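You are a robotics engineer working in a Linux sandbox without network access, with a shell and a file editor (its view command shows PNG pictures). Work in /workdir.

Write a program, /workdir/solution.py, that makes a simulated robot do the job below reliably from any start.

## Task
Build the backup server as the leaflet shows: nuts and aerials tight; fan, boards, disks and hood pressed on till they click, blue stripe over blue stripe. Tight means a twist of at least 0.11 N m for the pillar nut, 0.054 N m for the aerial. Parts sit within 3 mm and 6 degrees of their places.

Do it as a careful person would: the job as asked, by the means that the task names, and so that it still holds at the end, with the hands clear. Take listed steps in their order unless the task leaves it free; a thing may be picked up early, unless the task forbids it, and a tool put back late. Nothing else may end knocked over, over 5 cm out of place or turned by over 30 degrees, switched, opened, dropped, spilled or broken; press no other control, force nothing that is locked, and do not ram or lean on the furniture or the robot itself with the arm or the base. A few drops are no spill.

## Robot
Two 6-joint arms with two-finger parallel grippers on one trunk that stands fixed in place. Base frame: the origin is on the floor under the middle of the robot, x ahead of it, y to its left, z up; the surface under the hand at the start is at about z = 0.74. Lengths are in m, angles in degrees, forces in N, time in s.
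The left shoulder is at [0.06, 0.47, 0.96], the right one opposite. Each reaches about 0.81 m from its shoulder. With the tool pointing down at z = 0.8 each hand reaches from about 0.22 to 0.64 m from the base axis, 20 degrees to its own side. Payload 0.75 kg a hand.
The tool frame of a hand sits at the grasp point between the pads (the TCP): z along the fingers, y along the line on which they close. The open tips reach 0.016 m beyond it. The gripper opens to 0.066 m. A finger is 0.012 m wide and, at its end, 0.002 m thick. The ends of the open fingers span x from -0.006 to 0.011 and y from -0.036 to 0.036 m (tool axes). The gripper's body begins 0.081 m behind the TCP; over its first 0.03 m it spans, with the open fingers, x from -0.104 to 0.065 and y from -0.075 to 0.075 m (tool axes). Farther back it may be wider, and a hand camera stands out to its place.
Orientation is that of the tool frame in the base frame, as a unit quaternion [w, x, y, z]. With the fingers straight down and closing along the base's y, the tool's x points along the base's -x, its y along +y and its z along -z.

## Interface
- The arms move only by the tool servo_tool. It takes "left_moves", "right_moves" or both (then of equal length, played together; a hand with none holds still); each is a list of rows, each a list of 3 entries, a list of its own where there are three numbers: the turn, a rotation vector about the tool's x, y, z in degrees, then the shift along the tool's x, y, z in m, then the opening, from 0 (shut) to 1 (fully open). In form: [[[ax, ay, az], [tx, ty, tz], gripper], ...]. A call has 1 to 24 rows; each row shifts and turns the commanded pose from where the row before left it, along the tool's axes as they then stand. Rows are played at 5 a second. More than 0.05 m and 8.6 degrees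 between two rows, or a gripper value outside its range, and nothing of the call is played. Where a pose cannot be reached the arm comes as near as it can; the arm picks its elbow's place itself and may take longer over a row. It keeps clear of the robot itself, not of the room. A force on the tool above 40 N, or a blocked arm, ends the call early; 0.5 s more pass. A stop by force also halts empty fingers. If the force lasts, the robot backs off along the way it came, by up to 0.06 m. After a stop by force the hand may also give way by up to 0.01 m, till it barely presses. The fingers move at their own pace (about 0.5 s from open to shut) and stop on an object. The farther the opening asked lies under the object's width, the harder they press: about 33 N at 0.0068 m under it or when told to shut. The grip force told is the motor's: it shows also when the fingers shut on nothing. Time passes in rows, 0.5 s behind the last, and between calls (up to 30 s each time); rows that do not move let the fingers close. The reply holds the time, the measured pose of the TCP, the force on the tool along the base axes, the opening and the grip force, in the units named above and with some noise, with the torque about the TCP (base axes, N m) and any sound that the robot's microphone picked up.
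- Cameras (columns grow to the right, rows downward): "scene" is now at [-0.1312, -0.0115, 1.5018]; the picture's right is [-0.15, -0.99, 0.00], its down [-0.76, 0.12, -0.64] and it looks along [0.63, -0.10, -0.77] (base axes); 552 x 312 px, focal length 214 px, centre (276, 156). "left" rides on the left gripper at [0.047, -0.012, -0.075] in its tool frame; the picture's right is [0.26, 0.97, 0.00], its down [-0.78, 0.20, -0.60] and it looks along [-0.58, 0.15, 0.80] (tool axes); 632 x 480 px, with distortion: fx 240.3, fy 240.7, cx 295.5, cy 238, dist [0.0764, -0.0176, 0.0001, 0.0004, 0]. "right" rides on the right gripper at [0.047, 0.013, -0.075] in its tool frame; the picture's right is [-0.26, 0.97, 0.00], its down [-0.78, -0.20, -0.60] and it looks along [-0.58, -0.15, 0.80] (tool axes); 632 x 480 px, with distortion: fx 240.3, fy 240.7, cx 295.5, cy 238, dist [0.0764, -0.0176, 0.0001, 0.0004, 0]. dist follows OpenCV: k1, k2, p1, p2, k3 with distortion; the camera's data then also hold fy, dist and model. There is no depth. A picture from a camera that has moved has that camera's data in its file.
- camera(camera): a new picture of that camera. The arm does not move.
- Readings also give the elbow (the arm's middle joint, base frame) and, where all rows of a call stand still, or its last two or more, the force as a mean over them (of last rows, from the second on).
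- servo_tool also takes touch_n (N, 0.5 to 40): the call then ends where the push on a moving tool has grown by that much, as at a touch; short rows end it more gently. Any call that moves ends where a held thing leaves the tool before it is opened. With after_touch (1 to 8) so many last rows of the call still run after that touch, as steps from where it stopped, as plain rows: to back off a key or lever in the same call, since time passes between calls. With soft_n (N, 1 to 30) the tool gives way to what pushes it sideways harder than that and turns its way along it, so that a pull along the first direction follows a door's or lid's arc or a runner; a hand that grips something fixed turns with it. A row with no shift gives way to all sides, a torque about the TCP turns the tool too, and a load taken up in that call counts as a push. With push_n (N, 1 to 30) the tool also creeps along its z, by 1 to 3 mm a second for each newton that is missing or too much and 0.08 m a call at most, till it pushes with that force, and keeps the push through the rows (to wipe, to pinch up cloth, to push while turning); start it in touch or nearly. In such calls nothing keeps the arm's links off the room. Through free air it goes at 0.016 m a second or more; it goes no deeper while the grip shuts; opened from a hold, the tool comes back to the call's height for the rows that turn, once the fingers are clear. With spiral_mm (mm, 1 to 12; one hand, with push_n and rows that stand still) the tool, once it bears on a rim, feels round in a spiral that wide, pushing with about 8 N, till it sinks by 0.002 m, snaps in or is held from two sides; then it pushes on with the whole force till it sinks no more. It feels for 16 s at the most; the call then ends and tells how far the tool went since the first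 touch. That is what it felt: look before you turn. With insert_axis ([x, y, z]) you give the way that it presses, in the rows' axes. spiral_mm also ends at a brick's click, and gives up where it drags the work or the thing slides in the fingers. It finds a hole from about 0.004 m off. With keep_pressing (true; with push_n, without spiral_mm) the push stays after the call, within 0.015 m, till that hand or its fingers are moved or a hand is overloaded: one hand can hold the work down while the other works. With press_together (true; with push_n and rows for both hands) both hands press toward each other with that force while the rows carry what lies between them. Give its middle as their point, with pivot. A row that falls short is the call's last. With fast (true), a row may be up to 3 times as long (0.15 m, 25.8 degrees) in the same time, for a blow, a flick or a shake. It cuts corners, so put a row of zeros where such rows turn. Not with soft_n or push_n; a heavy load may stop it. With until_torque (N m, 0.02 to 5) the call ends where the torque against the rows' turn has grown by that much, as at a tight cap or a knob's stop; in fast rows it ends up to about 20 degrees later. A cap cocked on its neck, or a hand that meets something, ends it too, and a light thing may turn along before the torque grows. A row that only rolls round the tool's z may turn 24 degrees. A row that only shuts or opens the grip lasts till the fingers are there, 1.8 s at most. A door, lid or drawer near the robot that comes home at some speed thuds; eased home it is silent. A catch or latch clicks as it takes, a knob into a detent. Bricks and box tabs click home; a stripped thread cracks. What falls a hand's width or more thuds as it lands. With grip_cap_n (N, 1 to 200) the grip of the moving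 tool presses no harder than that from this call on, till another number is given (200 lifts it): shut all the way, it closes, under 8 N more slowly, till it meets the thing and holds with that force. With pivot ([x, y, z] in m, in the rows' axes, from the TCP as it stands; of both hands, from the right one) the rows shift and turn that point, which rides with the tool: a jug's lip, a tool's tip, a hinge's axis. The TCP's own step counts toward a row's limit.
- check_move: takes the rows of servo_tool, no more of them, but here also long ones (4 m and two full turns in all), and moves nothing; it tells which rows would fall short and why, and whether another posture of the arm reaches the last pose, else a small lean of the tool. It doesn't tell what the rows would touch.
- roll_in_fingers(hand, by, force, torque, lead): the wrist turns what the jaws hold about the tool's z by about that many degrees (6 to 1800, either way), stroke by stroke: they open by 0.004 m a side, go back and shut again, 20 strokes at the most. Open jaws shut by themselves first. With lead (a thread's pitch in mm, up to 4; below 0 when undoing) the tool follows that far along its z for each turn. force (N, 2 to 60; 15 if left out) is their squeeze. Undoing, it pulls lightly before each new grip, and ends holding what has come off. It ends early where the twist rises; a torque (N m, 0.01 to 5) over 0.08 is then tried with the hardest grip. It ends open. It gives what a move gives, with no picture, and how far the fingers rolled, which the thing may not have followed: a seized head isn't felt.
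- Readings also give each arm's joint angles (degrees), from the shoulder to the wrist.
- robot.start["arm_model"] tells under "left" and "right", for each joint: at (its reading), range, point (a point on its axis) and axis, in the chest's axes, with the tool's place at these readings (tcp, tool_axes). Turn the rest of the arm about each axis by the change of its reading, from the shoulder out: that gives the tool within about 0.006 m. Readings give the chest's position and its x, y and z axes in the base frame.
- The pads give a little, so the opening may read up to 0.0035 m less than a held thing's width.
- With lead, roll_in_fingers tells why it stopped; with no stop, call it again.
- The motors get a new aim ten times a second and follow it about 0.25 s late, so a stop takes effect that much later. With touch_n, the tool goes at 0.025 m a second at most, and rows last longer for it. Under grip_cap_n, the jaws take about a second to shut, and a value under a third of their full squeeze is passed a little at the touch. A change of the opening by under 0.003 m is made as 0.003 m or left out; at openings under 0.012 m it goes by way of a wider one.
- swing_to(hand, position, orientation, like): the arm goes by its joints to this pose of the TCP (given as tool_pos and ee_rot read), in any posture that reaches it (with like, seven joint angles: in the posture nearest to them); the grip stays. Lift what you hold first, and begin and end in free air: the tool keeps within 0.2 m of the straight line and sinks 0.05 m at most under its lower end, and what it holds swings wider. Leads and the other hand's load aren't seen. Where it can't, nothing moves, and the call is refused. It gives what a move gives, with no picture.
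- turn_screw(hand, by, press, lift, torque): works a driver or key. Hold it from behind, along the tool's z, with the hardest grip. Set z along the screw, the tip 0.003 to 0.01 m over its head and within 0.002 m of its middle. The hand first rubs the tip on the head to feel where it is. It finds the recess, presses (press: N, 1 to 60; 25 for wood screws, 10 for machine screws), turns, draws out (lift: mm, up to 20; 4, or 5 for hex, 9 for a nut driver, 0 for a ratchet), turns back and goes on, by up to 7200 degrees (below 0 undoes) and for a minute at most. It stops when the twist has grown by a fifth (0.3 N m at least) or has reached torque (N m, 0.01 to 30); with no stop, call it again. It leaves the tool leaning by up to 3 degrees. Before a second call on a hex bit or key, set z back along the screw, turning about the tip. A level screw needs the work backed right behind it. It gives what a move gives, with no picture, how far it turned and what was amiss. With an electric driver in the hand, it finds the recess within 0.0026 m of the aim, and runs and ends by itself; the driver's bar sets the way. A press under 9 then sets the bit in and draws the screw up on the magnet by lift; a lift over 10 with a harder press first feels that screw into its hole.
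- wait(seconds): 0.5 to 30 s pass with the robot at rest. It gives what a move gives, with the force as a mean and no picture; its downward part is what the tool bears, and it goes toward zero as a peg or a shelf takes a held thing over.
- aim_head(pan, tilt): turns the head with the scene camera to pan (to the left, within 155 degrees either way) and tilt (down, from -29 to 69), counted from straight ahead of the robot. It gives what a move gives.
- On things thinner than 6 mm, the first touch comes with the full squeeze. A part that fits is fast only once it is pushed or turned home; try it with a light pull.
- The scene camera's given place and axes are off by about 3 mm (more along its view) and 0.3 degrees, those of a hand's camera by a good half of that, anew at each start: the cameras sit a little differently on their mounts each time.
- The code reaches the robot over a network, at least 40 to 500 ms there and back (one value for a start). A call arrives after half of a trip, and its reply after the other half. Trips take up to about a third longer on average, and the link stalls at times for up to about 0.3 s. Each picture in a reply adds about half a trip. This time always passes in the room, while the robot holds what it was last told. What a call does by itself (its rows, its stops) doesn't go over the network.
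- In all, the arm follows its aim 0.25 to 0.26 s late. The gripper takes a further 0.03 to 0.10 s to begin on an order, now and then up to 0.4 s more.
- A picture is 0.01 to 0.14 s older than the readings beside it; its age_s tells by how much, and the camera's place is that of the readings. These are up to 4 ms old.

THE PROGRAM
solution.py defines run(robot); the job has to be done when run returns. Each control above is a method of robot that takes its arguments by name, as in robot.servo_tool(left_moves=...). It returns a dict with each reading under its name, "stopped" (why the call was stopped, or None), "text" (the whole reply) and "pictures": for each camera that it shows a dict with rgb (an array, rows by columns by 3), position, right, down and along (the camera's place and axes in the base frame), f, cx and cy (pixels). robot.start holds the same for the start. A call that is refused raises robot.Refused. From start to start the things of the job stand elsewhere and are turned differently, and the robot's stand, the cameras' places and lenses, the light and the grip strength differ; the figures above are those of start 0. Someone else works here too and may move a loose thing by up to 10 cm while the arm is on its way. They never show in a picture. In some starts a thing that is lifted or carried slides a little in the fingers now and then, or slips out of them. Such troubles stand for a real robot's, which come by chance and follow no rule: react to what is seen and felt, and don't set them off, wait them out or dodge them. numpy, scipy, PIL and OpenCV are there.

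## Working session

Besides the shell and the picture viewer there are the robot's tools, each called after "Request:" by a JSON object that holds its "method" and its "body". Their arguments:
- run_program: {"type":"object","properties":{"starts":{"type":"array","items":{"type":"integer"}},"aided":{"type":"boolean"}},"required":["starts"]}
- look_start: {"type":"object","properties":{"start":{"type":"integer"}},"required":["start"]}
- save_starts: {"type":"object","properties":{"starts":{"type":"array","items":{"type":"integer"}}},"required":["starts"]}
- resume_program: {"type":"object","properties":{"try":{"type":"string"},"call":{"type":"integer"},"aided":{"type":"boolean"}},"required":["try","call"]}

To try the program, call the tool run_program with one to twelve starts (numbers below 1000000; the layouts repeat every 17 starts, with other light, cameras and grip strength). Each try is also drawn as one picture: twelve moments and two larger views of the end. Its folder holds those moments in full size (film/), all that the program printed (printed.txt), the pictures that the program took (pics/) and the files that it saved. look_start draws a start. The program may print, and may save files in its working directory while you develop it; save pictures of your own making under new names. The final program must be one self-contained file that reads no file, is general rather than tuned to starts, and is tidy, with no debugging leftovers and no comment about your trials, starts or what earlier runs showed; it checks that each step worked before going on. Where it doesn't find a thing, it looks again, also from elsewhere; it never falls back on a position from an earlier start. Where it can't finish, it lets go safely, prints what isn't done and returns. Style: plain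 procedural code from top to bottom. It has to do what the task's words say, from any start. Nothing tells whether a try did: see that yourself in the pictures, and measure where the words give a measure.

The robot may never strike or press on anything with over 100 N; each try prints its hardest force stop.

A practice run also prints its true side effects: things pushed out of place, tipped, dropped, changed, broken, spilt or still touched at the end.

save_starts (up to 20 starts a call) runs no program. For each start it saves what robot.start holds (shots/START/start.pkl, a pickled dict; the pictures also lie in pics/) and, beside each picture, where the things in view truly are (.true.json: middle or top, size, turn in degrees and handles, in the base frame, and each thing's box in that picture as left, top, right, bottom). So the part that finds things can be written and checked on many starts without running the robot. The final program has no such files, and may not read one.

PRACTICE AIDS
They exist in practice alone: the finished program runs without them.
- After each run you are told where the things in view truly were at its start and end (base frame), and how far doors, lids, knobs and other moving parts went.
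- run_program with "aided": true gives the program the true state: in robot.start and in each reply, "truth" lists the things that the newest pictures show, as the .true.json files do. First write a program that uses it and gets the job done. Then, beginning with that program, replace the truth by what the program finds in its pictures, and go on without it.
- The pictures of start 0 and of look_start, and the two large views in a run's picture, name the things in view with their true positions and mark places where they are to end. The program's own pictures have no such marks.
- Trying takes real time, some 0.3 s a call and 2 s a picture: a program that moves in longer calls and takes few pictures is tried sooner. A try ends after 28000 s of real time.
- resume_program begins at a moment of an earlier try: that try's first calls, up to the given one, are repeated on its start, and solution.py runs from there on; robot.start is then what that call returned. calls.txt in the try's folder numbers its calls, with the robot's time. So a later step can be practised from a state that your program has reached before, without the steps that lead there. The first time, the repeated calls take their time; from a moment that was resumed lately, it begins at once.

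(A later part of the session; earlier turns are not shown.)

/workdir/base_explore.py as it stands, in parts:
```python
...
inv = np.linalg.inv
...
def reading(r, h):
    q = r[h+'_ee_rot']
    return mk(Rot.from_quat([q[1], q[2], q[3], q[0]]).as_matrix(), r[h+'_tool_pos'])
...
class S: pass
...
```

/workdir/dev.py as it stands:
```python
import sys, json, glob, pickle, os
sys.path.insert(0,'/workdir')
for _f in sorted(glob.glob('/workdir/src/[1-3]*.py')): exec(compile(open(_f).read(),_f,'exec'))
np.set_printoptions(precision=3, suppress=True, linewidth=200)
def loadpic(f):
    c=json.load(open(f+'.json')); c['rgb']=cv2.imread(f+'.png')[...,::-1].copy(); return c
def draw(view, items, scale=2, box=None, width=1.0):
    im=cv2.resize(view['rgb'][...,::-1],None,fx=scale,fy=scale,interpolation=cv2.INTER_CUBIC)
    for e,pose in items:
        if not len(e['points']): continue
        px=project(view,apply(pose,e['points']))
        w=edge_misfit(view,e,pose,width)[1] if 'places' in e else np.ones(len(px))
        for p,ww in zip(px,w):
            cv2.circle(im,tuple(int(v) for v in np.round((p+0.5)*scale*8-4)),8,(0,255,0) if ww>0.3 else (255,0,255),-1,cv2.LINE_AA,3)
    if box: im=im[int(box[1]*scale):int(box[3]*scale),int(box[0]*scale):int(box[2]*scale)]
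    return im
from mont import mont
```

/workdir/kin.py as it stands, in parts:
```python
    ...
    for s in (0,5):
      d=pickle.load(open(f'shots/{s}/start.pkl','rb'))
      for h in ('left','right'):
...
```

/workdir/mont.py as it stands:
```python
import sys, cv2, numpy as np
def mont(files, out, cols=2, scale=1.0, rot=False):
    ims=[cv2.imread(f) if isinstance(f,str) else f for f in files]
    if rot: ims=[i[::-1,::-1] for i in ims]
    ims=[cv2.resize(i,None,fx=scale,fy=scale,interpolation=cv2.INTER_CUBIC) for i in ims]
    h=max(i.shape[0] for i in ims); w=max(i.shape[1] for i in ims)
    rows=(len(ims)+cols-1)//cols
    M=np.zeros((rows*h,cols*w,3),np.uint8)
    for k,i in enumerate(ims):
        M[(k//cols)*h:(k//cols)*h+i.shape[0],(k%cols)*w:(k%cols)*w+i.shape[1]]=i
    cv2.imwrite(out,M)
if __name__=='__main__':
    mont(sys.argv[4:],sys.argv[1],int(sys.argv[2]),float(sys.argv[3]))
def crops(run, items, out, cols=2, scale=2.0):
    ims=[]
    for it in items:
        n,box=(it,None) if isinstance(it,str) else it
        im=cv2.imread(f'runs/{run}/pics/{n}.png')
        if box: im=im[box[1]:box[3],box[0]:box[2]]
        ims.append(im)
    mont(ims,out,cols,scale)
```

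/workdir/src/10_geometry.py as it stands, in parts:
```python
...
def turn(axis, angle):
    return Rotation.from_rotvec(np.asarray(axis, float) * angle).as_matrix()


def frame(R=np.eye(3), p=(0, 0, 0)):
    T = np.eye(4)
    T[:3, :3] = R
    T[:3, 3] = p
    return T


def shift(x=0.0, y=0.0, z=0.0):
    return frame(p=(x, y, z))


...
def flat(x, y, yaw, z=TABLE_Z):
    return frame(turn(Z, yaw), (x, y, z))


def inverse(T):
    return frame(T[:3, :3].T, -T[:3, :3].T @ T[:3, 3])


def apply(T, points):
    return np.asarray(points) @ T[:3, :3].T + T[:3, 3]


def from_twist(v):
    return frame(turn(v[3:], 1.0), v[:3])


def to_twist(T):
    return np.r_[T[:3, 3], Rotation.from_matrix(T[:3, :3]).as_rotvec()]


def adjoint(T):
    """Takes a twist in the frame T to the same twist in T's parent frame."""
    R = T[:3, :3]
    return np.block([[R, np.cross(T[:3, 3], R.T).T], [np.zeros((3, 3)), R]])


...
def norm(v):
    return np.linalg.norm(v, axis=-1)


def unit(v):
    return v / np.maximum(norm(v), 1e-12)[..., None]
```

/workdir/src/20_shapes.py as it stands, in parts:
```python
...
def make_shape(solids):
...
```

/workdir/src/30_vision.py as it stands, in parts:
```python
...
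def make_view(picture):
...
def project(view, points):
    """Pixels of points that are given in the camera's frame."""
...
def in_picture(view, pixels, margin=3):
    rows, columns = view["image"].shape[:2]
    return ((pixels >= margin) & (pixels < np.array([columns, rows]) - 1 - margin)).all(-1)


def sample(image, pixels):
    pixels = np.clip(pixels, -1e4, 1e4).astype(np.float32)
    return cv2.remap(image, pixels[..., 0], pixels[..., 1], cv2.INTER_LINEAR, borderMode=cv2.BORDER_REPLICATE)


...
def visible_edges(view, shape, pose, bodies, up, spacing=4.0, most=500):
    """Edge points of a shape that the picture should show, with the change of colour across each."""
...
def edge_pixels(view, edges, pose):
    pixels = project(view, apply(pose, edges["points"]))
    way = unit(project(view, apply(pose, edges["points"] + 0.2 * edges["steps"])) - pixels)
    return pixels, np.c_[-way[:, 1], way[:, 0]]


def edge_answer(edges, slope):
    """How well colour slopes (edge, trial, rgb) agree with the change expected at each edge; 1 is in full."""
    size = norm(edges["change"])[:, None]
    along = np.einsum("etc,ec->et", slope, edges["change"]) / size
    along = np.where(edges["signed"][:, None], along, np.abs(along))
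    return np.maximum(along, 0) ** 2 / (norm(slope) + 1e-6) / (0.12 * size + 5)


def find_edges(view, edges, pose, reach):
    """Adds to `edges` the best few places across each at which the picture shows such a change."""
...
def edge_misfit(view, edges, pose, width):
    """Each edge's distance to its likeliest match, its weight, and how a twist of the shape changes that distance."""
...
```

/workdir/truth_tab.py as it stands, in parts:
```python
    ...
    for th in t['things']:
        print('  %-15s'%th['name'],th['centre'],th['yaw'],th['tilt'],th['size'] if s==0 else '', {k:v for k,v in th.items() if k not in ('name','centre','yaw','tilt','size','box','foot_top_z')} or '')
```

View /workdir/v/a.png

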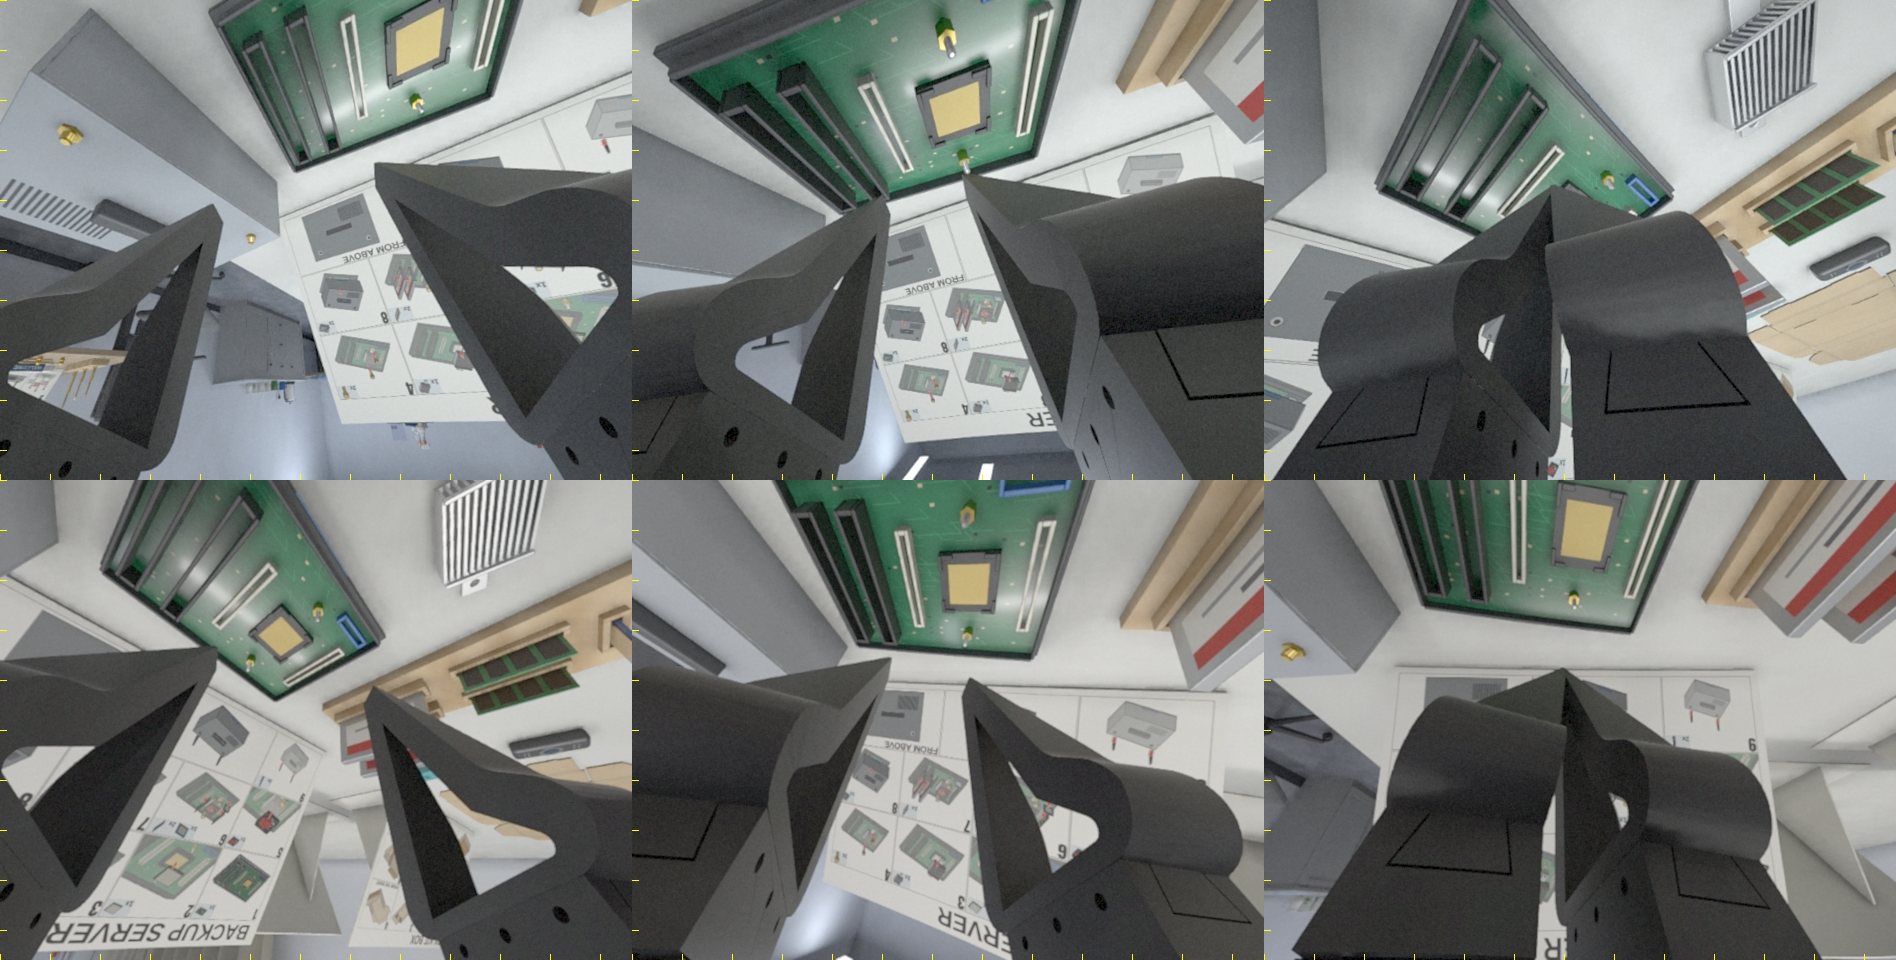

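```bash
cd /workdir; cat > fing0.py <<'E'
from dev import *
from base_explore import reading
L=pickle.load(open('runs/006_start6/log.pkl','rb'))
def ray(k,uv):
    h,r,c,cmd=L[k]; p=c['pictures'][h]; v=make_view(p)
    C=inverse(reading(r,h))@v['told']
    K=np.array([[p['f'],0,p['cx']],[0,p['fy'],p['cy']],[0,0,1]])
    d=cv2.undistortPoints(np.array([[uv]],float),K,p['dist']).ravel()
    return C[:3,3],C[:3,:3]@np.r_[d,1],r[h+'_width']/2
def onface(k,uv,s):
    o,d,w=ray(k,uv); t=(s*w-o[1])/d[1]; return (o+t*d)*1000
def tri(obs):
    A=0;b=0
    for k,uv,s in obs:
        o,d,w=ray(k,uv); o=o-[0,s*w,0]; o[1]*=s; d[1]*=s; d=unit(d); M=np.eye(3)-np.outer(d,d); A=A+M;b=b+M@o
    return np.linalg.solve(A,b)*1000
for h in (0,22):
    hh,r,c,cmd=L[h]; 
    Cs=[inverse(reading(l[1],hh))@make_view(l[2]['pictures'][hh])['told'] for l in L[h:h+22]]
    print(hh,np.mean(Cs,0).round(5).tolist(), np.std(Cs,0)[:3,3])
print('near tip',tri([(0,(376,163),1),(0,(214,204),-1),(5,(334,174),1),(5,(253,196),-1),(9,(287,186),1)]), tri([(22,(216,167),-1),(22,(373,206),1),(27,(258,178),-1),(27,(338,198),1)]))
print('far tip',tri([(0,(375,182),1),(0,(222,223),-1),(5,(335,195),1),(5,(257,214),-1)]),tri([(22,(216,186),-1),(22,(364,226),1),(27,(257,197),-1),(27,(332,217),1)]))
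print('far inner edge',[onface(0,uv,-1) for uv in [(222,223),(195,340),(170,440)]])
print('near inner edge',[onface(0,uv,-1) for uv in [(214,204),(110,262)]])
print('hole tip',tri([(0,(203,242),-1),(0,(396,199),1),(5,(244,235),-1),(5,(346,220),1)]))
print('hole corner',tri([(0,(148,448),-1),(0,(527,416),1),(5,(210,440),-1),(5,(433,422),1)]))
print('rect',tri([(9,(342,412),1),(9,(153,433),-1),(5,(558,399),1),(5,(11,427),-1)]),tri([(9,(347,351),1),(9,(164,377),-1),(5,(524,329),1),(5,(41,398),-1)]),tri([(9,(484,404),1),(9,(53,447),-1)]))
print('bulge inner',tri([(9,(283,245),1),(5,(415,222),1),(0,(500,208),1)]))
print('bulge outer',tri([(9,(412,211),1),(5,(580,177),1)]))
E
python3 fing0.py; python3 -c "
from dev import *
L=pickle.load(open('runs/006_start6/log.pkl','rb'))+pickle.load(open('runs/006_start10/log.pkl','rb'))
ims=[]
for h,rng in (('right',range(22)),('left',range(22,44))):
    A=np.max([L[k][2]['pictures'][h]['rgb'] for k in rng if L[k][1][h+'_width']>0.06],0)
    ims.append((255*(A[130:330,100:500,::-1]/255.)**0.6).astype(np.uint8))
mont(ims,'v/a.png',2,2.4)
"
```

```text
right [[-0.25532, -0.77486, -0.57827, 0.04743], [0.96685, -0.20569, -0.15129, 0.01298], [-0.00172, -0.59773, 0.80169, -0.07577], [0.0, 0.0, 0.0, 1.0]] [0.0006 0.0005 0.0004]
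left [[0.25572, -0.77621, -0.57628, 0.04714], [0.96675, 0.20451, 0.15352, -0.01267], [-0.00131, -0.59638, 0.80269, -0.07481], [0.0, 0.0, 0.0, 1.0]] [0.0005 0.0006 0.0002]
near tip [ 7.7912  0.3448 15.4008] [ 2.8556  2.4026 24.6007]
far tip [-0.6986  0.4971 14.6708] [-4.8357  1.294  20.6888]
far inner edge [array([ -0.5501, -32.95  ,  13.707 ]), array([ -9.8246, -32.95  , -35.1798]), array([-13.5986, -32.95  , -56.5752])]
near inner edge [array([  8.0785, -32.95  ,  15.5589]), array([ 23.8656, -32.95  , -36.9505])]
hole tip [ 1.9912  1.6951 -4.9513]
hole corner [-16.2076   7.2105 -57.3057]
rect [ 21.116   10.1372 -66.4483] [ 20.1561  11.9231 -61.0888] [ 19.5233  22.704  -66.3856]
bulge inner [ 23.1061   5.6793 -44.2162]
bulge outer [ 28.3676  23.4155 -49.1371]
```

View /workdir/v/a.png

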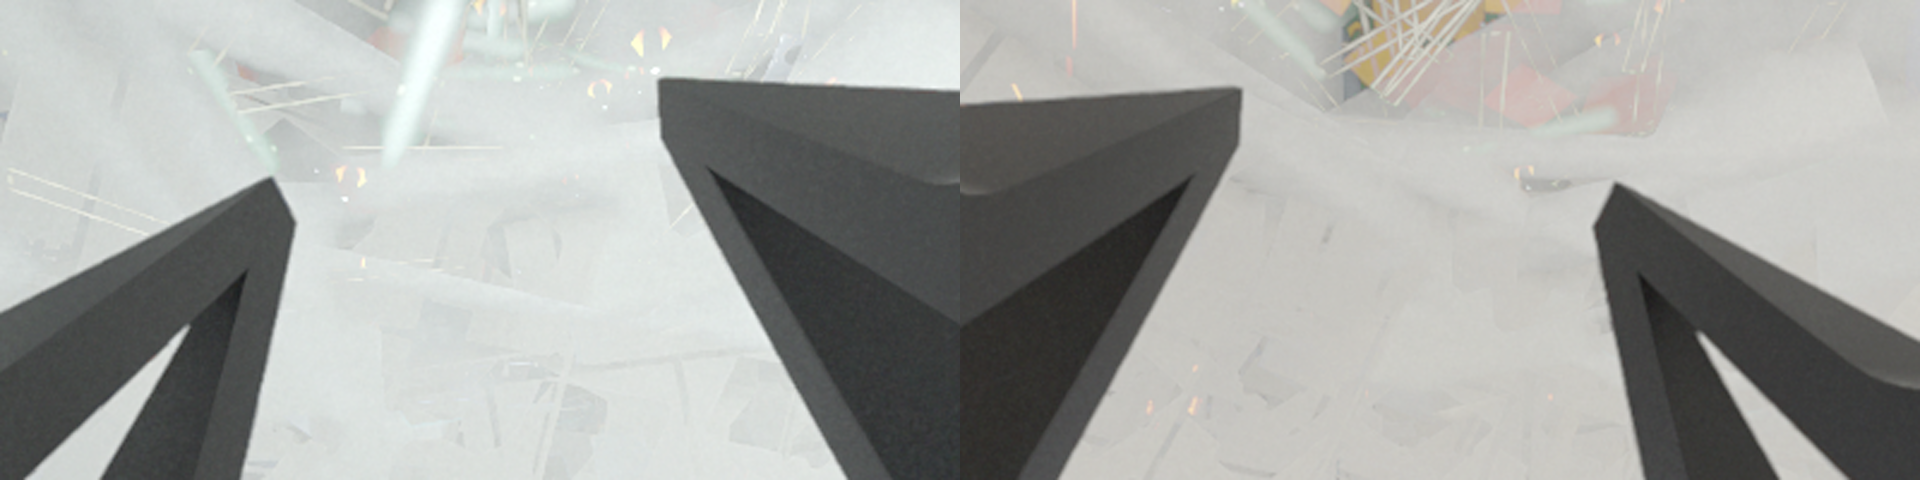

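Request:
{"method": "save_starts", "body": {"starts": [17,18,19,20,21,22,23,24,25,26,27,28,29,30,31,32,33,34,35,36]}}

```text
shots/17: start.pkl, pics/000_scene.true.json, pics/000_right.true.json, pics/000_left.true.json
shots/18: start.pkl, pics/000_scene.true.json, pics/000_right.true.json, pics/000_left.true.json
shots/19: start.pkl, pics/000_scene.true.json, pics/000_right.true.json, pics/000_left.true.json
shots/20: start.pkl, pics/000_scene.true.json, pics/000_right.true.json, pics/000_left.true.json
shots/21: start.pkl, pics/000_scene.true.json, pics/000_right.true.json, pics/000_left.true.json
shots/22: start.pkl, pics/000_scene.true.json, pics/000_right.true.json, pics/000_left.true.json
shots/23: start.pkl, pics/000_scene.true.json, pics/000_right.true.json, pics/000_left.true.json
shots/24: start.pkl, pics/000_scene.true.json, pics/000_right.true.json, pics/000_left.true.json
shots/25: start.pkl, pics/000_scene.true.json, pics/000_right.true.json, pics/000_left.true.json
shots/26: start.pkl, pics/000_scene.true.json, pics/000_right.true.json, pics/000_left.true.json
shots/27: start.pkl, pics/000_scene.true.json, pics/000_right.true.json, pics/000_left.true.json
shots/28: start.pkl, pics/000_scene.true.json, pics/000_right.true.json, pics/000_left.true.json
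shots/29: start.pkl, pics/000_scene.true.json, pics/000_right.true.json, pics/000_left.true.json
shots/30: start.pkl, pics/000_scene.true.json, pics/000_right.true.json, pics/000_left.true.json
shots/31: start.pkl, pics/000_scene.true.json, pics/000_right.true.json, pics/000_left.true.json
shots/32: start.pkl, pics/000_scene.true.json, pics/000_right.true.json, pics/000_left.true.json
shots/33: start.pkl, pics/000_scene.true.json, pics/000_right.true.json, pics/000_left.true.json
shots/34: start.pkl, pics/000_scene.true.json, pics/000_right.true.json, pics/000_left.true.json
shots/35: start.pkl, pics/000_scene.true.json, pics/000_right.true.json, pics/000_left.true.json
shots/36: start.pkl, pics/000_scene.true.json, pics/000_right.true.json, pics/000_left.true.json
```

```bash
cd /workdir; cat > fing1.py <<'E'
from dev import *
from base_explore import reading
from scipy.optimize import least_squares
def segs(p):
    xa,xb,zt,xc,xd,yd,y0=p
    A=np.array([xa,y0,zt]);B=np.array([xb,y0,zt]);C=np.array([xc,y0,-45]);D=np.array([xd,yd,-45])
    return [(A,B,np.linspace(.25,.75,5)),(B,C,np.linspace(.04,.85,30)),(A,D,np.linspace(.04,.6,30))]
def pts(p,w):
    P=[];S=[]
    for s in (-1,1):
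        for k,(a,b,f) in enumerate(segs(p)):
            q=(a+np.outer(f,b-a)+[0,w*500,0])*[1,s,1]*MM; P.append(q); S.append(np.tile(unit(b-a)*[1,s,1]*MM*s*(1,1,-1)[k],(len(f),1)))
    return np.vstack(P),np.vstack(S)
p=np.array([6.5,-2,16,-12,27,22,0.])
data=[];mounts={'left':[],'right':[]}
for s in range(37):
    d=pickle.load(open(f'shots/{s}/start.pkl','rb'))
    for h in HANDS:
        v=make_view(d['pictures'][h]); C=inverse(reading(d,h))@v['told']; mounts[h].append(C)
        data.append([v,h,d[h+'_width'],np.zeros(6),s])
MOUNT={}
for h in HANDS:
    M=np.mean(mounts[h],0); M[:3,:3]=Rotation.from_matrix(M[:3,:3]).as_matrix(); MOUNT[h]=M
    print(h,M[:3,3]*1000,Rotation.from_matrix(M[:3,:3]).as_rotvec().round(5).tolist(),np.std(mounts[h],0)[:3,3]*1000)
print([(round(d[0]['focal'][0],1),*d[0]['centre'],d[0]['dist'][0]) for d in data[:12:2]])
for it in range(5):
    E=[]
    for d in data:
        v,h,w,x,s=d; P,S=pts(p,w)
        e=dict(points=P,steps=S,change=np.tile([100.,100,100],(len(P),1)),signed=np.zeros(len(P),bool))
        pose=inverse(MOUNT[h]@from_twist(x)); find_edges(v,e,pose,[20,10,4,3,3][it]); 
        for wd in ([12,8,5,3,2,1] if it<2 else [1,1]):
            pose=inverse(MOUNT[h]@from_twist(x))
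            g,wt,J=edge_misfit(v,e,pose,wd); J=-J@adjoint(inverse(pose))
            L=np.diag(1/np.r_[[1.7*MM]*3,[0.2*DEG]*3]**2)
            x=x+np.linalg.solve(J.T@(J*wt[:,None])+L,J.T@(wt*g)-L@x)
        d[3]=x;E.append(e)
    H=np.diag([1e-3]*7);b=np.zeros(7); rs=[]
    for d,e in zip(data,E):
        v,h,w,x,s=d; pose=inverse(MOUNT[h]@from_twist(x)); g,wt,J0=edge_misfit(v,e,pose,1.0); J=-J0@adjoint(inverse(pose))
        Jp=np.stack([((pts(p+dp*1e-3,w)[0]-pts(p,w)[0])*1e3*J0[:,:3]).sum(1) for dp in np.eye(7)],1)
        A=J.T@(J*wt[:,None])+L; B=J.T@(Jp*wt[:,None]); bx=J.T@(wt*g)-L@x
        H+=Jp.T@(Jp*wt[:,None])-B.T@np.linalg.solve(A,B); b+=Jp.T@(wt*g)-B.T@np.linalg.solve(A,bx)
        d.append((A,B,bx)); rs.append((np.sqrt((wt*g*g).sum()/wt.sum()),wt.mean()))
    H[6,6]+=1e6
    dp=np.linalg.solve(H,b); p=p+dp
    for d in data:
        A,B,bx=d.pop(); d[3]=d[3]+np.linalg.solve(A,bx-B@dp)
    print(p,np.mean(rs,0),np.min(rs,0))
xs=np.array([d[3] for d in data]); print(xs[:,:3].std(0)*1000,xs[:,3:].std(0)/DEG, xs[::2,:3].mean(0)*1000,xs[1::2,:3].mean(0)*1000, np.sqrt(np.diag(np.linalg.inv(A)))*1000)
mont([draw(d[0],[(e,inverse(MOUNT[d[1]]@from_twist(d[3])))],2,(80,130,530,400)) for d,e in list(zip(data,E))[12:14]],'v/a.png',2,1)
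E
python3 fing1.py
```

```text
left [ 47.0465 -12.4915 -74.6509] [-0.54422, -0.41868, 1.26413] [0.3859 0.3458 0.1837]
right [ 47.1928  12.2368 -75.7687] [-0.44837, -0.58196, 1.75971] [0.7667 0.8195 0.1515]
[(np.float64(240.3), np.float64(295.5), np.float64(238.0), np.float64(0.0764)), (np.float64(240.3), np.float64(295.5), np.float64(238.0), np.float64(0.0764)), (np.float64(240.3), np.float64(295.5), np.float64(238.0), np.float64(0.0764)), (np.float64(240.3), np.float64(295.5), np.float64(238.0), np.float64(0.0764)), (np.float64(240.3), np.float64(295.5), np.float64(238.0), np.float64(0.0764)), (np.float64(240.3), np.float64(295.5), np.float64(238.0), np.float64(0.0764))]
[  7.1469  -1.5668  16.5183 -12.738   24.516   33.9525   0.    ] [0.616  0.3064] [0.4841 0.1753]
[  7.4848  -1.283   15.5514 -13.1641  20.5595  50.135    0.    ] [0.5513 0.3381] [0.4448 0.1963]
[  7.6812  -1.1329  15.4281 -13.4367  17.9701  61.1323   0.    ] [0.489  0.3538] [0.3618 0.2251]
[  7.8081  -1.1191  15.4298 -13.5671  15.5549  71.345    0.    ] [0.4521 0.3629] [0.3563 0.2502]
[  7.9112  -1.1337  15.446  -13.6379  12.8225  82.991    0.    ] [0.4397 0.3656] [0.335  0.2568]
[0.987  1.2586 1.5818] [0.0478 0.0786 0.1284] [ 0.6712  0.3872 -0.532 ] [-0.3573 -0.1634  0.6902] [0.2668 0.322  0.2665 3.1246 2.8012 1.6716]
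```

```bash
cd /workdir; cat >> fing1.py <<'E'
for k,h in enumerate(HANDS):
    dev=np.array([to_twist(inverse(MOUNT[h])@m) for m in mounts[h]])
    print(np.c_[dev[:8,:3]*1000,dev[:8,3:]/DEG,xs[k::2][:8,:3]*1000])
E
python3 fing1.py | tail -17
```

```text
[0.987  1.2586 1.5818] [0.0478 0.0786 0.1284] [ 0.6712  0.3872 -0.532 ] [-0.3573 -0.1634  0.6902] [0.2668 0.322  0.2665 3.1246 2.8012 1.6716]
[[ 0.1537 -0.5216 -0.2684 -0.1325  0.0222  0.0349  1.2792 -1.6994 -1.6079]
 [-0.4834 -0.1778 -0.0156  0.0651 -0.017   0.0482  0.1416 -2.0275  0.2421]
 [ 0.003  -0.8788 -0.5067  0.0031  0.0131 -0.0655 -0.6982  2.0879 -2.9006]
 [ 0.1181 -0.4839 -0.1203 -0.0296 -0.0326  0.0671 -0.0017  0.354   0.78  ]
 [-0.0187 -0.3052 -0.1153  0.0084 -0.0089 -0.0994  1.0746 -0.2255 -1.7164]
 [-0.255  -0.1088 -0.4894  0.0695 -0.048   0.0321 -1.0049 -1.4404 -1.7896]
 [-0.5767  0.0796 -0.0628 -0.0763  0.0895  0.0518  1.1673 -0.5837 -1.4442]
 [ 0.0393 -0.4693 -0.5703  0.0601  0.0876  0.0012 -0.0208  1.8147 -1.2417]]
[[ 1.5528  0.2453 -0.2232 -0.0998  0.0882 -0.0006  2.0497 -0.848   1.4488]
 [-0.2892 -1.1901 -0.4642 -0.0488 -0.0653  0.0885 -0.9615  0.5162  0.4108]
 [ 0.9729 -0.4461 -0.0255 -0.0192  0.0492 -0.0168 -3.0675  1.7561 -0.0781]
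 [ 1.582   0.1399  0.1763 -0.0733 -0.0744 -0.0124 -0.2811 -1.0379  0.6439]
 [ 1.5272 -0.1256  0.1374 -0.0194 -0.0031 -0.0255  0.4323 -0.435  -0.123 ]
 [ 0.3859 -0.4884 -0.4513  0.0871  0.0026 -0.0002 -1.1623 -0.0604 -2.5681]
 [ 0.1202 -0.7572 -0.4069  0.0153  0.0692  0.0352  0.1686 -0.2822  2.1666]
 [ 1.29    0.0714  0.0461  0.076  -0.027  -0.0316  1.7277  1.3136  0.7841]]
```

View /workdir/v/a.png

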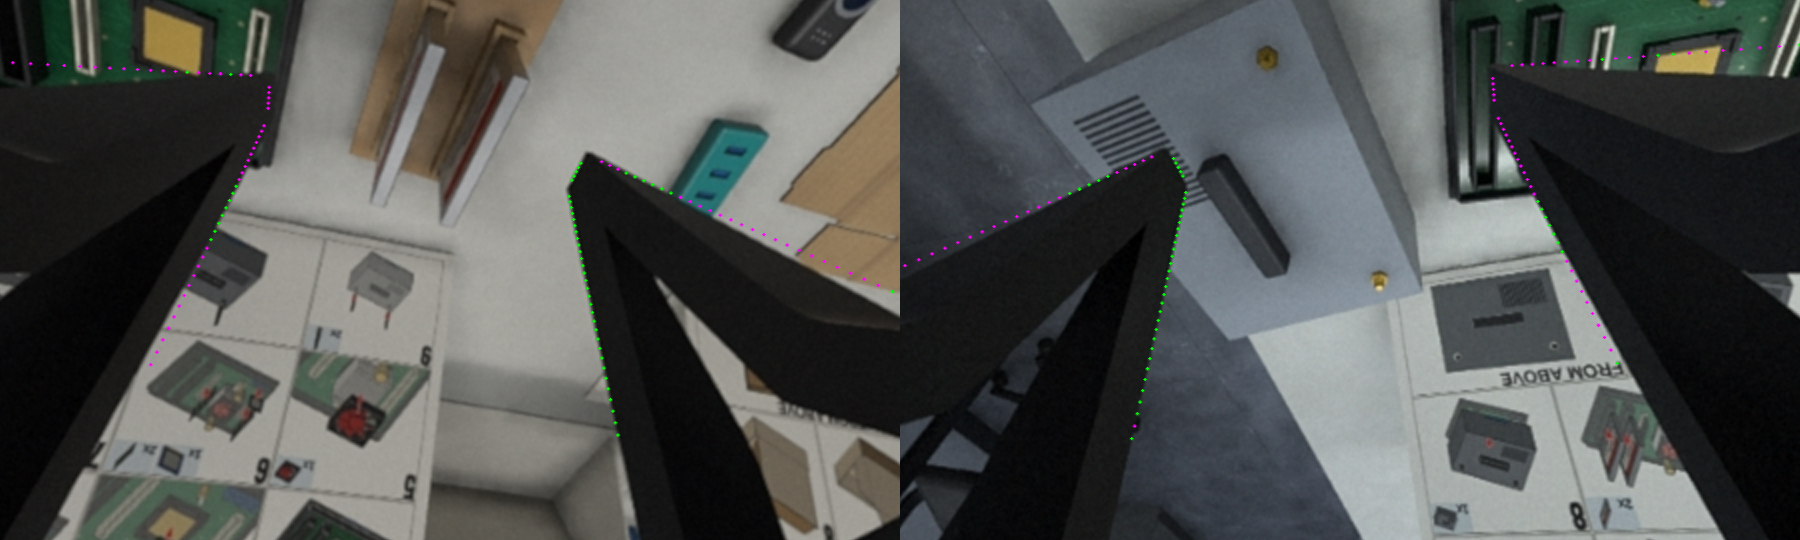

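```bash
cd /workdir; python3 - <<'E'
s=open('fing1.py').read()
s=s.replace("xa,xb,zt,xc,xd,yd,y0=p","xa,xb,zt,xc,xd,yd,y0,yc=p").replace("C=np.array([xc,y0,-45])","C=np.array([xc,yc,-45])")
s=s.replace("p=np.array([6.5,-2,16,-12,27,22,0.])","p=np.array([7.5,-1.2,15.5,-13,25,25,0.,2.])").replace("[1e-3]*7);b=np.zeros(7)","[1e-1]*8);b=np.zeros(8)").replace("np.eye(7)","np.eye(8)")
s=s.replace("for it in range(5)","for it in range(8)").replace("[20,10,4,3,3][it]","[20,20,20,20,10,4,3,3][it]").replace("if it<2","if it<4").replace("[12,8,5,3,2,1]","[12,8,6,4]").replace("edge_misfit(v,e,pose,1.0); J=-J0","edge_misfit(v,e,pose,[12,8,6,4,2,1,1,1][it]); J=-J0")
s=s.replace("H[6,6]+=1e6","H[6,6]+=0")
s=s[:s.index("for k,h in enumerate(HANDS)")]
open('fing1.py','w').write(s)
E
python3 fing1.py | tail -9
```

```text
[ 10.533    0.3883  12.882  -20.1935  18.0822  44.886   -1.5556   4.371 ] [1.7485 0.8593] [1.1751 0.7108]
[  8.8739  -1.5961  16.2668 -23.1614  20.972   25.9098  -0.236    5.7662] [1.0499 0.8482] [0.5885 0.6981]
[ 10.4637   0.5044  12.2232 -19.1487  21.3304  25.6114  -1.6029   3.6878] [0.6183 0.8596] [0.2137 0.6875]
[ 10.7643   0.9064  11.5569 -18.5148  21.4754  25.1797  -1.8245   3.366 ] [0.4191 0.8496] [0.1527 0.6565]
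[ 10.6888   0.8452  11.62   -18.5014  21.8044  23.757   -1.7512   3.3473] [0.2416 0.8409] [0.1507 0.6693]
[ 10.7031   0.8847  11.5528 -18.4661  21.7779  23.8377  -1.7683   3.3252] [0.1741 0.8134] [0.129  0.6317]
[ 10.701    0.8828  11.5589 -18.4665  21.7847  23.8106  -1.7663   3.3251] [0.174  0.8142] [0.1281 0.6344]
[ 10.7      0.8834  11.5601 -18.4646  21.7849  23.8139  -1.766    3.3237] [0.1738 0.8143] [0.1267 0.6367]
[1.0114 1.0994 2.0307] [0.0581 0.0591 0.1388] [ 0.5689  0.3844 -0.579 ] [-0.3662 -0.1844  0.7279] [0.2458 0.2144 0.1783 2.4294 2.5859 1.1788]
```

View /workdir/v/a.png

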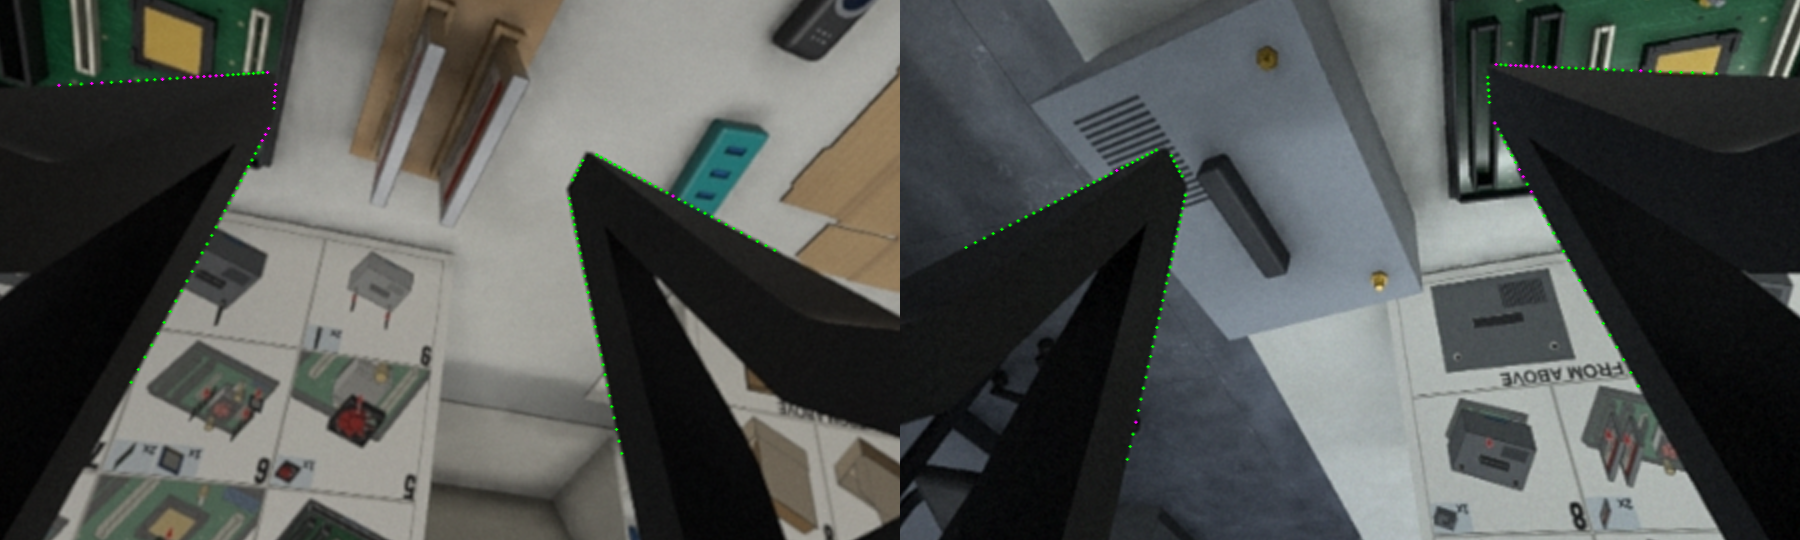

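```bash
cd /workdir; python3 - <<'E'
s=open('fing1.py').read()
s=s.replace("def pts(p,w):\n","def pts(p,w):\n    if isinstance(w,list): return [np.vstack(a) for a in zip(*[pts(p,x) for x in w])]\n")
s=s.replace("for it in range(8)","""for run in ('006_start6','006_start10'):
    L=pickle.load(open(f'runs/{run}/log.pkl','rb'))
    for h in HANDS:
        ls=[l for l in L if l[0]==h and l[1][h+'_width']>0.03]
        data.append([[make_view(l[2]['pictures'][h]) for l in ls],h,[l[1][h+'_width'] for l in ls],np.zeros(6),run])
_fe=find_edges
def find_edges(v,e,pose,r):
    if not isinstance(v,list): return _fe(v,e,pose,r)
    n=len(e['points'])//len(v); es=[{k:e[k][i*n:(i+1)*n] for k in e} for i in range(len(v))]
    for vv,ee in zip(v,es): _fe(vv,ee,pose,r)
    for k in es[0]: e[k]=np.concatenate([x[k] for x in es])
_em=edge_misfit
def edge_misfit(v,e,pose,w): return _em(v[0] if isinstance(v,list) else v,e,pose,w)
for it in range(8)""")
s=s.replace("[7.5,-1.2,15.5,-13,25,25,0.,2.]","[8,-1.2,15.5,-21,22,25,0.,5.]").replace("np.linspace(.04,.6,30)","np.linspace(.04,.45,30)")
s+="print(xs[-4:,:3]*1000, rs[-4:])\n"
open('fing1.py','w').write(s)
E
python3 fing1.py | tail -9
```

```text
[  8.5445  -1.8589  16.6931 -23.142   19.9394  30.2607   0.0487   5.7183] [0.2461 0.8409] [0.1241 0.6288]
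[  8.535   -1.8573  16.6638 -23.1387  19.9465  30.217    0.0507   5.7154] [0.1791 0.8105] [0.1163 0.619 ]
[  8.5362  -1.8534  16.6612 -23.1416  19.9407  30.2298   0.0502   5.7157] [0.178  0.8121] [0.1168 0.6255]
[  8.5361  -1.8518  16.6588 -23.1404  19.9477  30.2144   0.0489   5.7152] [0.178  0.8119] [0.1133 0.6273]
[0.9591 1.1403 2.1756] [0.0483 0.0674 0.1228] [-0.1003  0.199  -0.7918] [ 0.3612 -0.2983  0.7192] [0.0888 0.0969 0.0538 1.0288 0.9121 0.3771]
[[-0.0251 -0.7799 -1.999 ]
 [ 1.1614 -0.9499  1.9848]
 [-0.0861 -0.2262 -4.7417]
 [ 1.2936 -0.0617  1.7768]] [(np.float64(0.2065237562097793), np.float64(0.7352536989735631)), (np.float64(0.19519434981845635), np.float64(0.7988129146744414)), (np.float64(0.20761529726251385), np.float64(0.6870613982014165)), (np.float64(0.19669791059752553), np.float64(0.758226752582904))]
```

```bash
cd /workdir; cat >> src/30_vision.py <<'E'


def slopes(view):
    """Colour slopes along the columns and the rows, smoothed for a coarse search."""
    if "slopes" not in view:
        smooth = cv2.GaussianBlur(view["image"], (0, 0), 0.9)
        view["slopes"] = [cv2.Sobel(smooth, cv2.CV_32F, dx, 1 - dx, scale=0.18) for dx in (1, 0)]
    return view["slopes"]


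def score_poses(view, edges, poses, most=130):
    """For each pose of the shape, the share of its edges that the picture bears out."""
    edges = {key: value[::max(1, len(value) // most)] for key, value in edges.items()}
    scores = []
    for batch in np.array_split(np.asarray(poses, np.float32), len(poses) // 1500 + 1):
        seen = np.einsum("tij,ej->eti", batch[:, :3, :3], edges["points"], optimize=True) + batch[:, :3, 3]
        pixels = project(view, seen)
        way = np.einsum("tij,ej->eti", batch[:, :3, :3], edges["steps"], optimize=True)
        way = unit(way[..., :2] - seen[..., :2] * way[..., 2:] / seen[..., 2:])
        across, down = (sample(slope, pixels) for slope in slopes(view))
        answer = edge_answer(edges, down * way[..., :1] - across * way[..., 1:])
        scores.append((np.tanh(answer) * in_picture(view, pixels)).mean(0))
    return np.concatenate(scores)


def moved_poses(pose, twists):
    steps = np.tile(np.eye(4), (len(twists), 1, 1))
    steps[:, :3, :3] = Rotation.from_rotvec(twists[:, 3:]).as_matrix()
    steps[:, :3, 3] = twists[:, :3]
    return pose @ steps


def likely_twists(view, edges, pose, doubt, count=4):
    """Tries a grid over the three ways in which the doubt moves the edges most, and gives the best few twists."""
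    values, vectors = np.linalg.eigh(doubt)
    root = vectors * np.sqrt(np.maximum(values, 0))
    pixels, normals = edge_pixels(view, edges, pose)
    effect = np.stack([((project(view, apply(pose @ from_twist(way * 0.01), edges["points"])) - pixels) * normals).sum(1)
                       for way in root.T], 1) * 100
    sizes, ways = np.linalg.svd(effect / np.sqrt(len(effect)), full_matrices=False)[1:]
    pitch = max(1.3, (np.prod(np.maximum(6 * sizes[:3], 1.3)) / 9000) ** (1 / 3))
    axes = [np.arange(-int(3 * size / pitch), int(3 * size / pitch) + 1) * pitch for size in sizes[:3]]
    grid = np.stack(np.meshgrid(*axes), -1).reshape(-1, 3)
    grid = grid[norm(grid / sizes[:3]) <= 3.01]
    twists = (grid / sizes[:3]) @ ways[:3] @ root.T
    scores = score_poses(view, edges, moved_poses(pose, twists)) - 0.004 * norm(grid / sizes[:3]) ** 2
    best = []
    while len(best) < count and scores.max() > (0.8 * top if best else -1):
        i = scores.argmax()
        top = top if best else scores[i]
        best.append(twists[i])
        scores[norm(grid - grid[i]) < 2.2 * pitch] = -1
    return best


def settle_twist(view, edges, pose, twist, trust, reach):
    """Pulls the shape's edges onto the picture's. Gives the twist, what the picture says about it, and the share found."""
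    find_edges(view, edges, pose @ from_twist(twist), reach)
    worth = min(1.0, 150 / len(edges["points"])) / 0.7 ** 2
    for width in [w for w in (4, 3, 2, 1.5, 1.2, 1, 1) if w < reach]:
        gaps, weights, slope = edge_misfit(view, edges, pose @ from_twist(twist), width)
        told = slope.T @ (slope * weights[:, None]) * worth
        twist = twist + np.linalg.solve(told + trust, slope.T @ (weights * gaps) * worth - trust @ twist)
    return twist, told, weights.mean()


def fit_shape(view, shape, pose, doubt, bodies, up):
    """Finds a shape near `pose` (camera frame), with `doubt` the covariance of the twist that takes it to the truth."""
    edges = visible_edges(view, shape, pose, bodies + [(shape, pose)], up, spacing=3.0)
    if len(edges["points"]) < 12:
        return None
    trust = np.linalg.inv(doubt)
    trials = [settle_twist(view, dict(edges), pose, twist, trust, 5) for twist in likely_twists(view, edges, pose, doubt)]
    twist = max(trials, key=lambda t: t[2] - 0.003 * t[0] @ trust @ t[0])[0]
    found = pose @ from_twist(twist)
    edges = visible_edges(view, shape, found, bodies + [(shape, found)], up, spacing=3.0)
    if len(edges["points"]) < 12:
        return None
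    twist, told, share = settle_twist(view, edges, pose, twist, trust, 3)
    return dict(twist=twist, told=told, share=share, edges=edges, pose=pose @ from_twist(twist),
                surprise=np.sqrt(twist @ trust @ twist))
E
cat >> src/20_shapes.py <<'E'


def hull(corners, look):
    """A convex solid round these corners (mm) that only hides things."""
    return [dict(corners=np.array(corners, float) * MM, look=look, seen=False, taper=None)]


def finger_shape(side):
    """A finger in the tool's axes, with its pad in the plane y = 0."""
    wedge = [(9, -0.3, 17.3), (-2.4, -0.3, 17.3), (9, 1.5, 17.3), (25.5, 1, -42), (21, 30, -45),
             (-24, 5, -45), (-22, 30, -45), (-15, -0.3, -56)]
    base = [(x, y, z) for y in (3.5, 26) for x, z in ((23, -40.5), (28.5, -45), (29.5, -51), (23, -72), (-25, -72), (-25, -45))]
    return make_shape([s for part in (wedge, base) for s in hull(np.array(part) * (1, side, 1), "finger")])


FINGERS = {side: finger_shape(side) for side in (-1, 1)}
E
cat > calib.py <<'E'
from dev import *
from base_explore import reading
import time
MOUNT={'left':frame(turn([-0.54422, -0.41868, 1.26413],1),np.array([47.05,-12.49,-74.65])*MM),'right':frame(turn([-0.44837, -0.58196, 1.75971],1),np.array([47.19,12.24,-75.77])*MM)}
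def fingers(h,w): return [(FINGERS[s],inverse(MOUNT[h])@shift(y=s*w/2)) for s in (-1,1)]
def truth(start):
    out={}
    for t in json.load(open(f'shots/{start}/pics/000_scene.true.json'))['things']:
        n=t['name']; k=0
        while n+str(k) in out: k+=1
        out[n+str(k)]=t
    return out
def tpose(t,z=None): return flat(*t['centre'][:2],t['yaw']*DEG,t['foot_top_z'][0] if z is None else z)
def pics(runs):
    out=[]
    for run in runs:
        st=int(run.split('start')[1])
        for l in pickle.load(open(f'runs/{run}/log.pkl','rb')):
            h=l[0]
            if h=='scene': continue
            v=make_view(l[2]['pictures'][h]); v.update(h=h,w=l[1][h+'_width'],start=st,run=run,read=reading(l[1],h),cmd=l[3],cam=v['told']); out.append(v)
    return out
def camdoubt(v,T,a=2*DEG,b=5*MM):
    A=adjoint(inverse(T)@v['cam']); return A@np.diag([b**2]*3+[a**2]*3)@A.T
def others(v,name,pose,T,SH):
    C=pose@inverse(T); tr=truth(v['start']); out=[]
    for n,t in tr.items():
        if n!=name and n[:-1] in SH and t['tilt']==0: out.append((SH[n[:-1]],C@tpose(t)))
    return out
def calibrate(build,P,items,SH={},iters=6,fixed=(),prior=3.0,minshare=0.35,first=(2*DEG,5*MM),fixR=None):
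    """items: list of [view,name,T_world,pose or None]"""
    names=[n for n in P if n not in fixed]; P0=dict(P)
    for it in range(iters):
        shape=make_shape(build(P)); H=np.eye(len(names))/prior**2*0.2; b=np.zeros(len(names))
        base=build(P); M=np.array([[s['middle'],s['half']] for s in base])
        dM=[(np.array([[s['middle'],s['half']] for s in build({**P,n:P[n]+0.01})])-M)/0.01 for n in names]
        sh=[]
        for item in items:
            v,name,T,pose=item[:4]
            if pose is None: pose=inverse(v['cam'])@T; D=camdoubt(v,T,*first)
            else: D=np.diag([(2*MM)**2]*3+[(1*DEG)**2]*3)*(1 if it<3 else 0.3)
            if fixR and item[3] is not None:
                pose=frame((inverse(v['cam'])@T)[:3,:3],pose[:3,3]); D=np.diag([(2*MM)**2]*3+[fixR**2]*2+[DEG**2])
            f=fit_shape(v,shape,pose,D,fingers(v['h'],v['w'])+others(v,name,pose,T,SH),v['cam'][2,:3])
            item[4:]=[f]
            if f is None: continue
            if f['share']>minshare: item[3]=f['pose']
            if f['share']<minshare or len(f['edges']['points'])<40: item[3]=None; continue
            sh.append(f['share']); e=f['edges']
            wd=3 if it<iters/3 else 1.8 if it<iters*2/3 else 1
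            find_edges(v,e,f['pose'],8 if it<iters/2 else 3)
            g,w,J=edge_misfit(v,e,f['pose'],wd)
            u=(e['points']-M[e['owner'],0])/M[e['owner'],1]
            Jp=np.stack([((d[e['owner'],0]+u*d[e['owner'],1])*J[:,:3]).sum(1) for d in dM],1)
            A=J.T@(J*w[:,None])+np.linalg.inv(D)*(0.02 if not fixR else np.array([0.001]*3+[1,1,.01])); B=J.T@(Jp*w[:,None])
            H+=Jp.T@(Jp*w[:,None])-B.T@np.linalg.solve(A,B); b+=Jp.T@(w*g)-B.T@np.linalg.solve(A,J.T@(w*g))
        d=np.linalg.solve(H,b); 
        for n,x in zip(names,d): P[n]=round(P[n]+float(np.clip(x*1.3,-1.5,1.5)),2)
        print(it,len(sh),'/',len(items),'share',np.round(np.mean(sh),3),'step',np.abs(d).max().round(2),flush=True)
    sd=np.sqrt(np.diag(np.linalg.inv(H)))
    print(P); print('loose',{n:round(float(x),2) for n,x in zip(names,sd) if x>0.2})
def show(items,idx,out='v/a.png',box=(60,0,540,280),scale=2,cols=2):
    mont([draw(items[i][0],[(items[i][4]['edges'],items[i][4]['pose'])] if items[i][4] else [],scale,box) for i in idx],out,cols,1)
E
cat > c_case.py <<'E'
from calib import *
from models_p import *
V=pics(['005_start0','006_start6','006_start10'])
V=[v for k,v in enumerate(V) if k>29 or k<6]
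items=[[v,'server case0',tpose(truth(v['start'])['server case0']),None] for v in V][::2]
t=time.time()
calibrate(case,P,items,iters=9,minshare=0.25)
print(time.time()-t, [round(i[4]['share'],2) if i[4] else 0 for i in items])
show(items,[1,2,5,20])
E
python3 c_case.py
```

```text
0 41 / 46 share 0.365 step 2.65
1 44 / 46 share 0.479 step 2.12
2 44 / 46 share 0.536 step 1.34
3 45 / 46 share 0.589 step 0.69
4 45 / 46 share 0.602 step 0.15
5 45 / 46 share 0.604 step 0.22
6 45 / 46 share 0.605 step 0.09
7 45 / 46 share 0.61 step 0.17
8 45 / 46 share 0.611 step 0.05
{'base_z': 6.78, 'wall_a': 94.58, 'wall_b': 69.6, 'wall_t': 2.05, 'wall_z': 18.52, 'pcb_z': 9.4, 'st_x': -1.0, 'str_a': 29.44, 'str_0': 2.88, 'str_1': 7.54, 'g_x': -32.98, 'g_y': -0.04, 'so_a': 22.27, 'g_z': 14.0, 'g_a': 15.18, 'gu_z': 17.0, 'st_b': 44.1, 'hex_z': 18.89, 'st_r': 1.06, 'st_z': 29.91, 'm0_x': -79.16, 'm1_x': 13.12, 'm_y': -0.04, 'm_a': 4.78, 'm_b': 37.72, 'm_t': 2.46, 'm_z': 16.54, 'w_x': -68.09, 'w_y': -55.17, 'w_a': 17.77, 'w_b': 4.73, 'w_t': 2.37, 'w_z': 16.58, 'b0_x': 45.15, 'b1_x': 77.16, 'b_y': -0.09, 'b_a': 7.87, 'b_b': 53.22, 'b_t': 2.65, 'b_z': 26.54}
loose {'st_x': 0.45, 'str_a': 0.45, 'str_0': 0.25, 'gu_z': 6.71, 'hex_z': 0.38}
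42.777793169021606 [np.float64(0.62), np.float64(0.5), np.float64(0.61), np.float64(0.65), np.float64(0.6), np.float64(0.57), np.float64(0.59), np.float64(0.58), np.float64(0.55), np.float64(0.62), np.float64(0.56), np.float64(0.55), np.float64(0.61), np.float64(0.51), np.float64(0.62), np.float64(0.59), np.float64(0.58), np.float64(0.59), np.float64(0.6), np.float64(0.58), np.float64(0.67), np.float64(0.57), np.float64(0.68), np.float64(0.69), np.float64(0.73), np.float64(0.73), np.float64(0.75), np.float64(0.71), np.float64(0.79), np.float64(0.14), np.float64(0.72), np.float64(0.59), np.float64(0.59), np.float64(0.63), np.float64(0.65), np.float64(0.61), np.float64(0.67), np.float64(0.68), np.float64(0.56), np.float64(0.3), np.float64(0.68), np.float64(0.62), np.float64(0.54), np.float64(0.5), np.float64(0.49), np.float64(0.65)]
```

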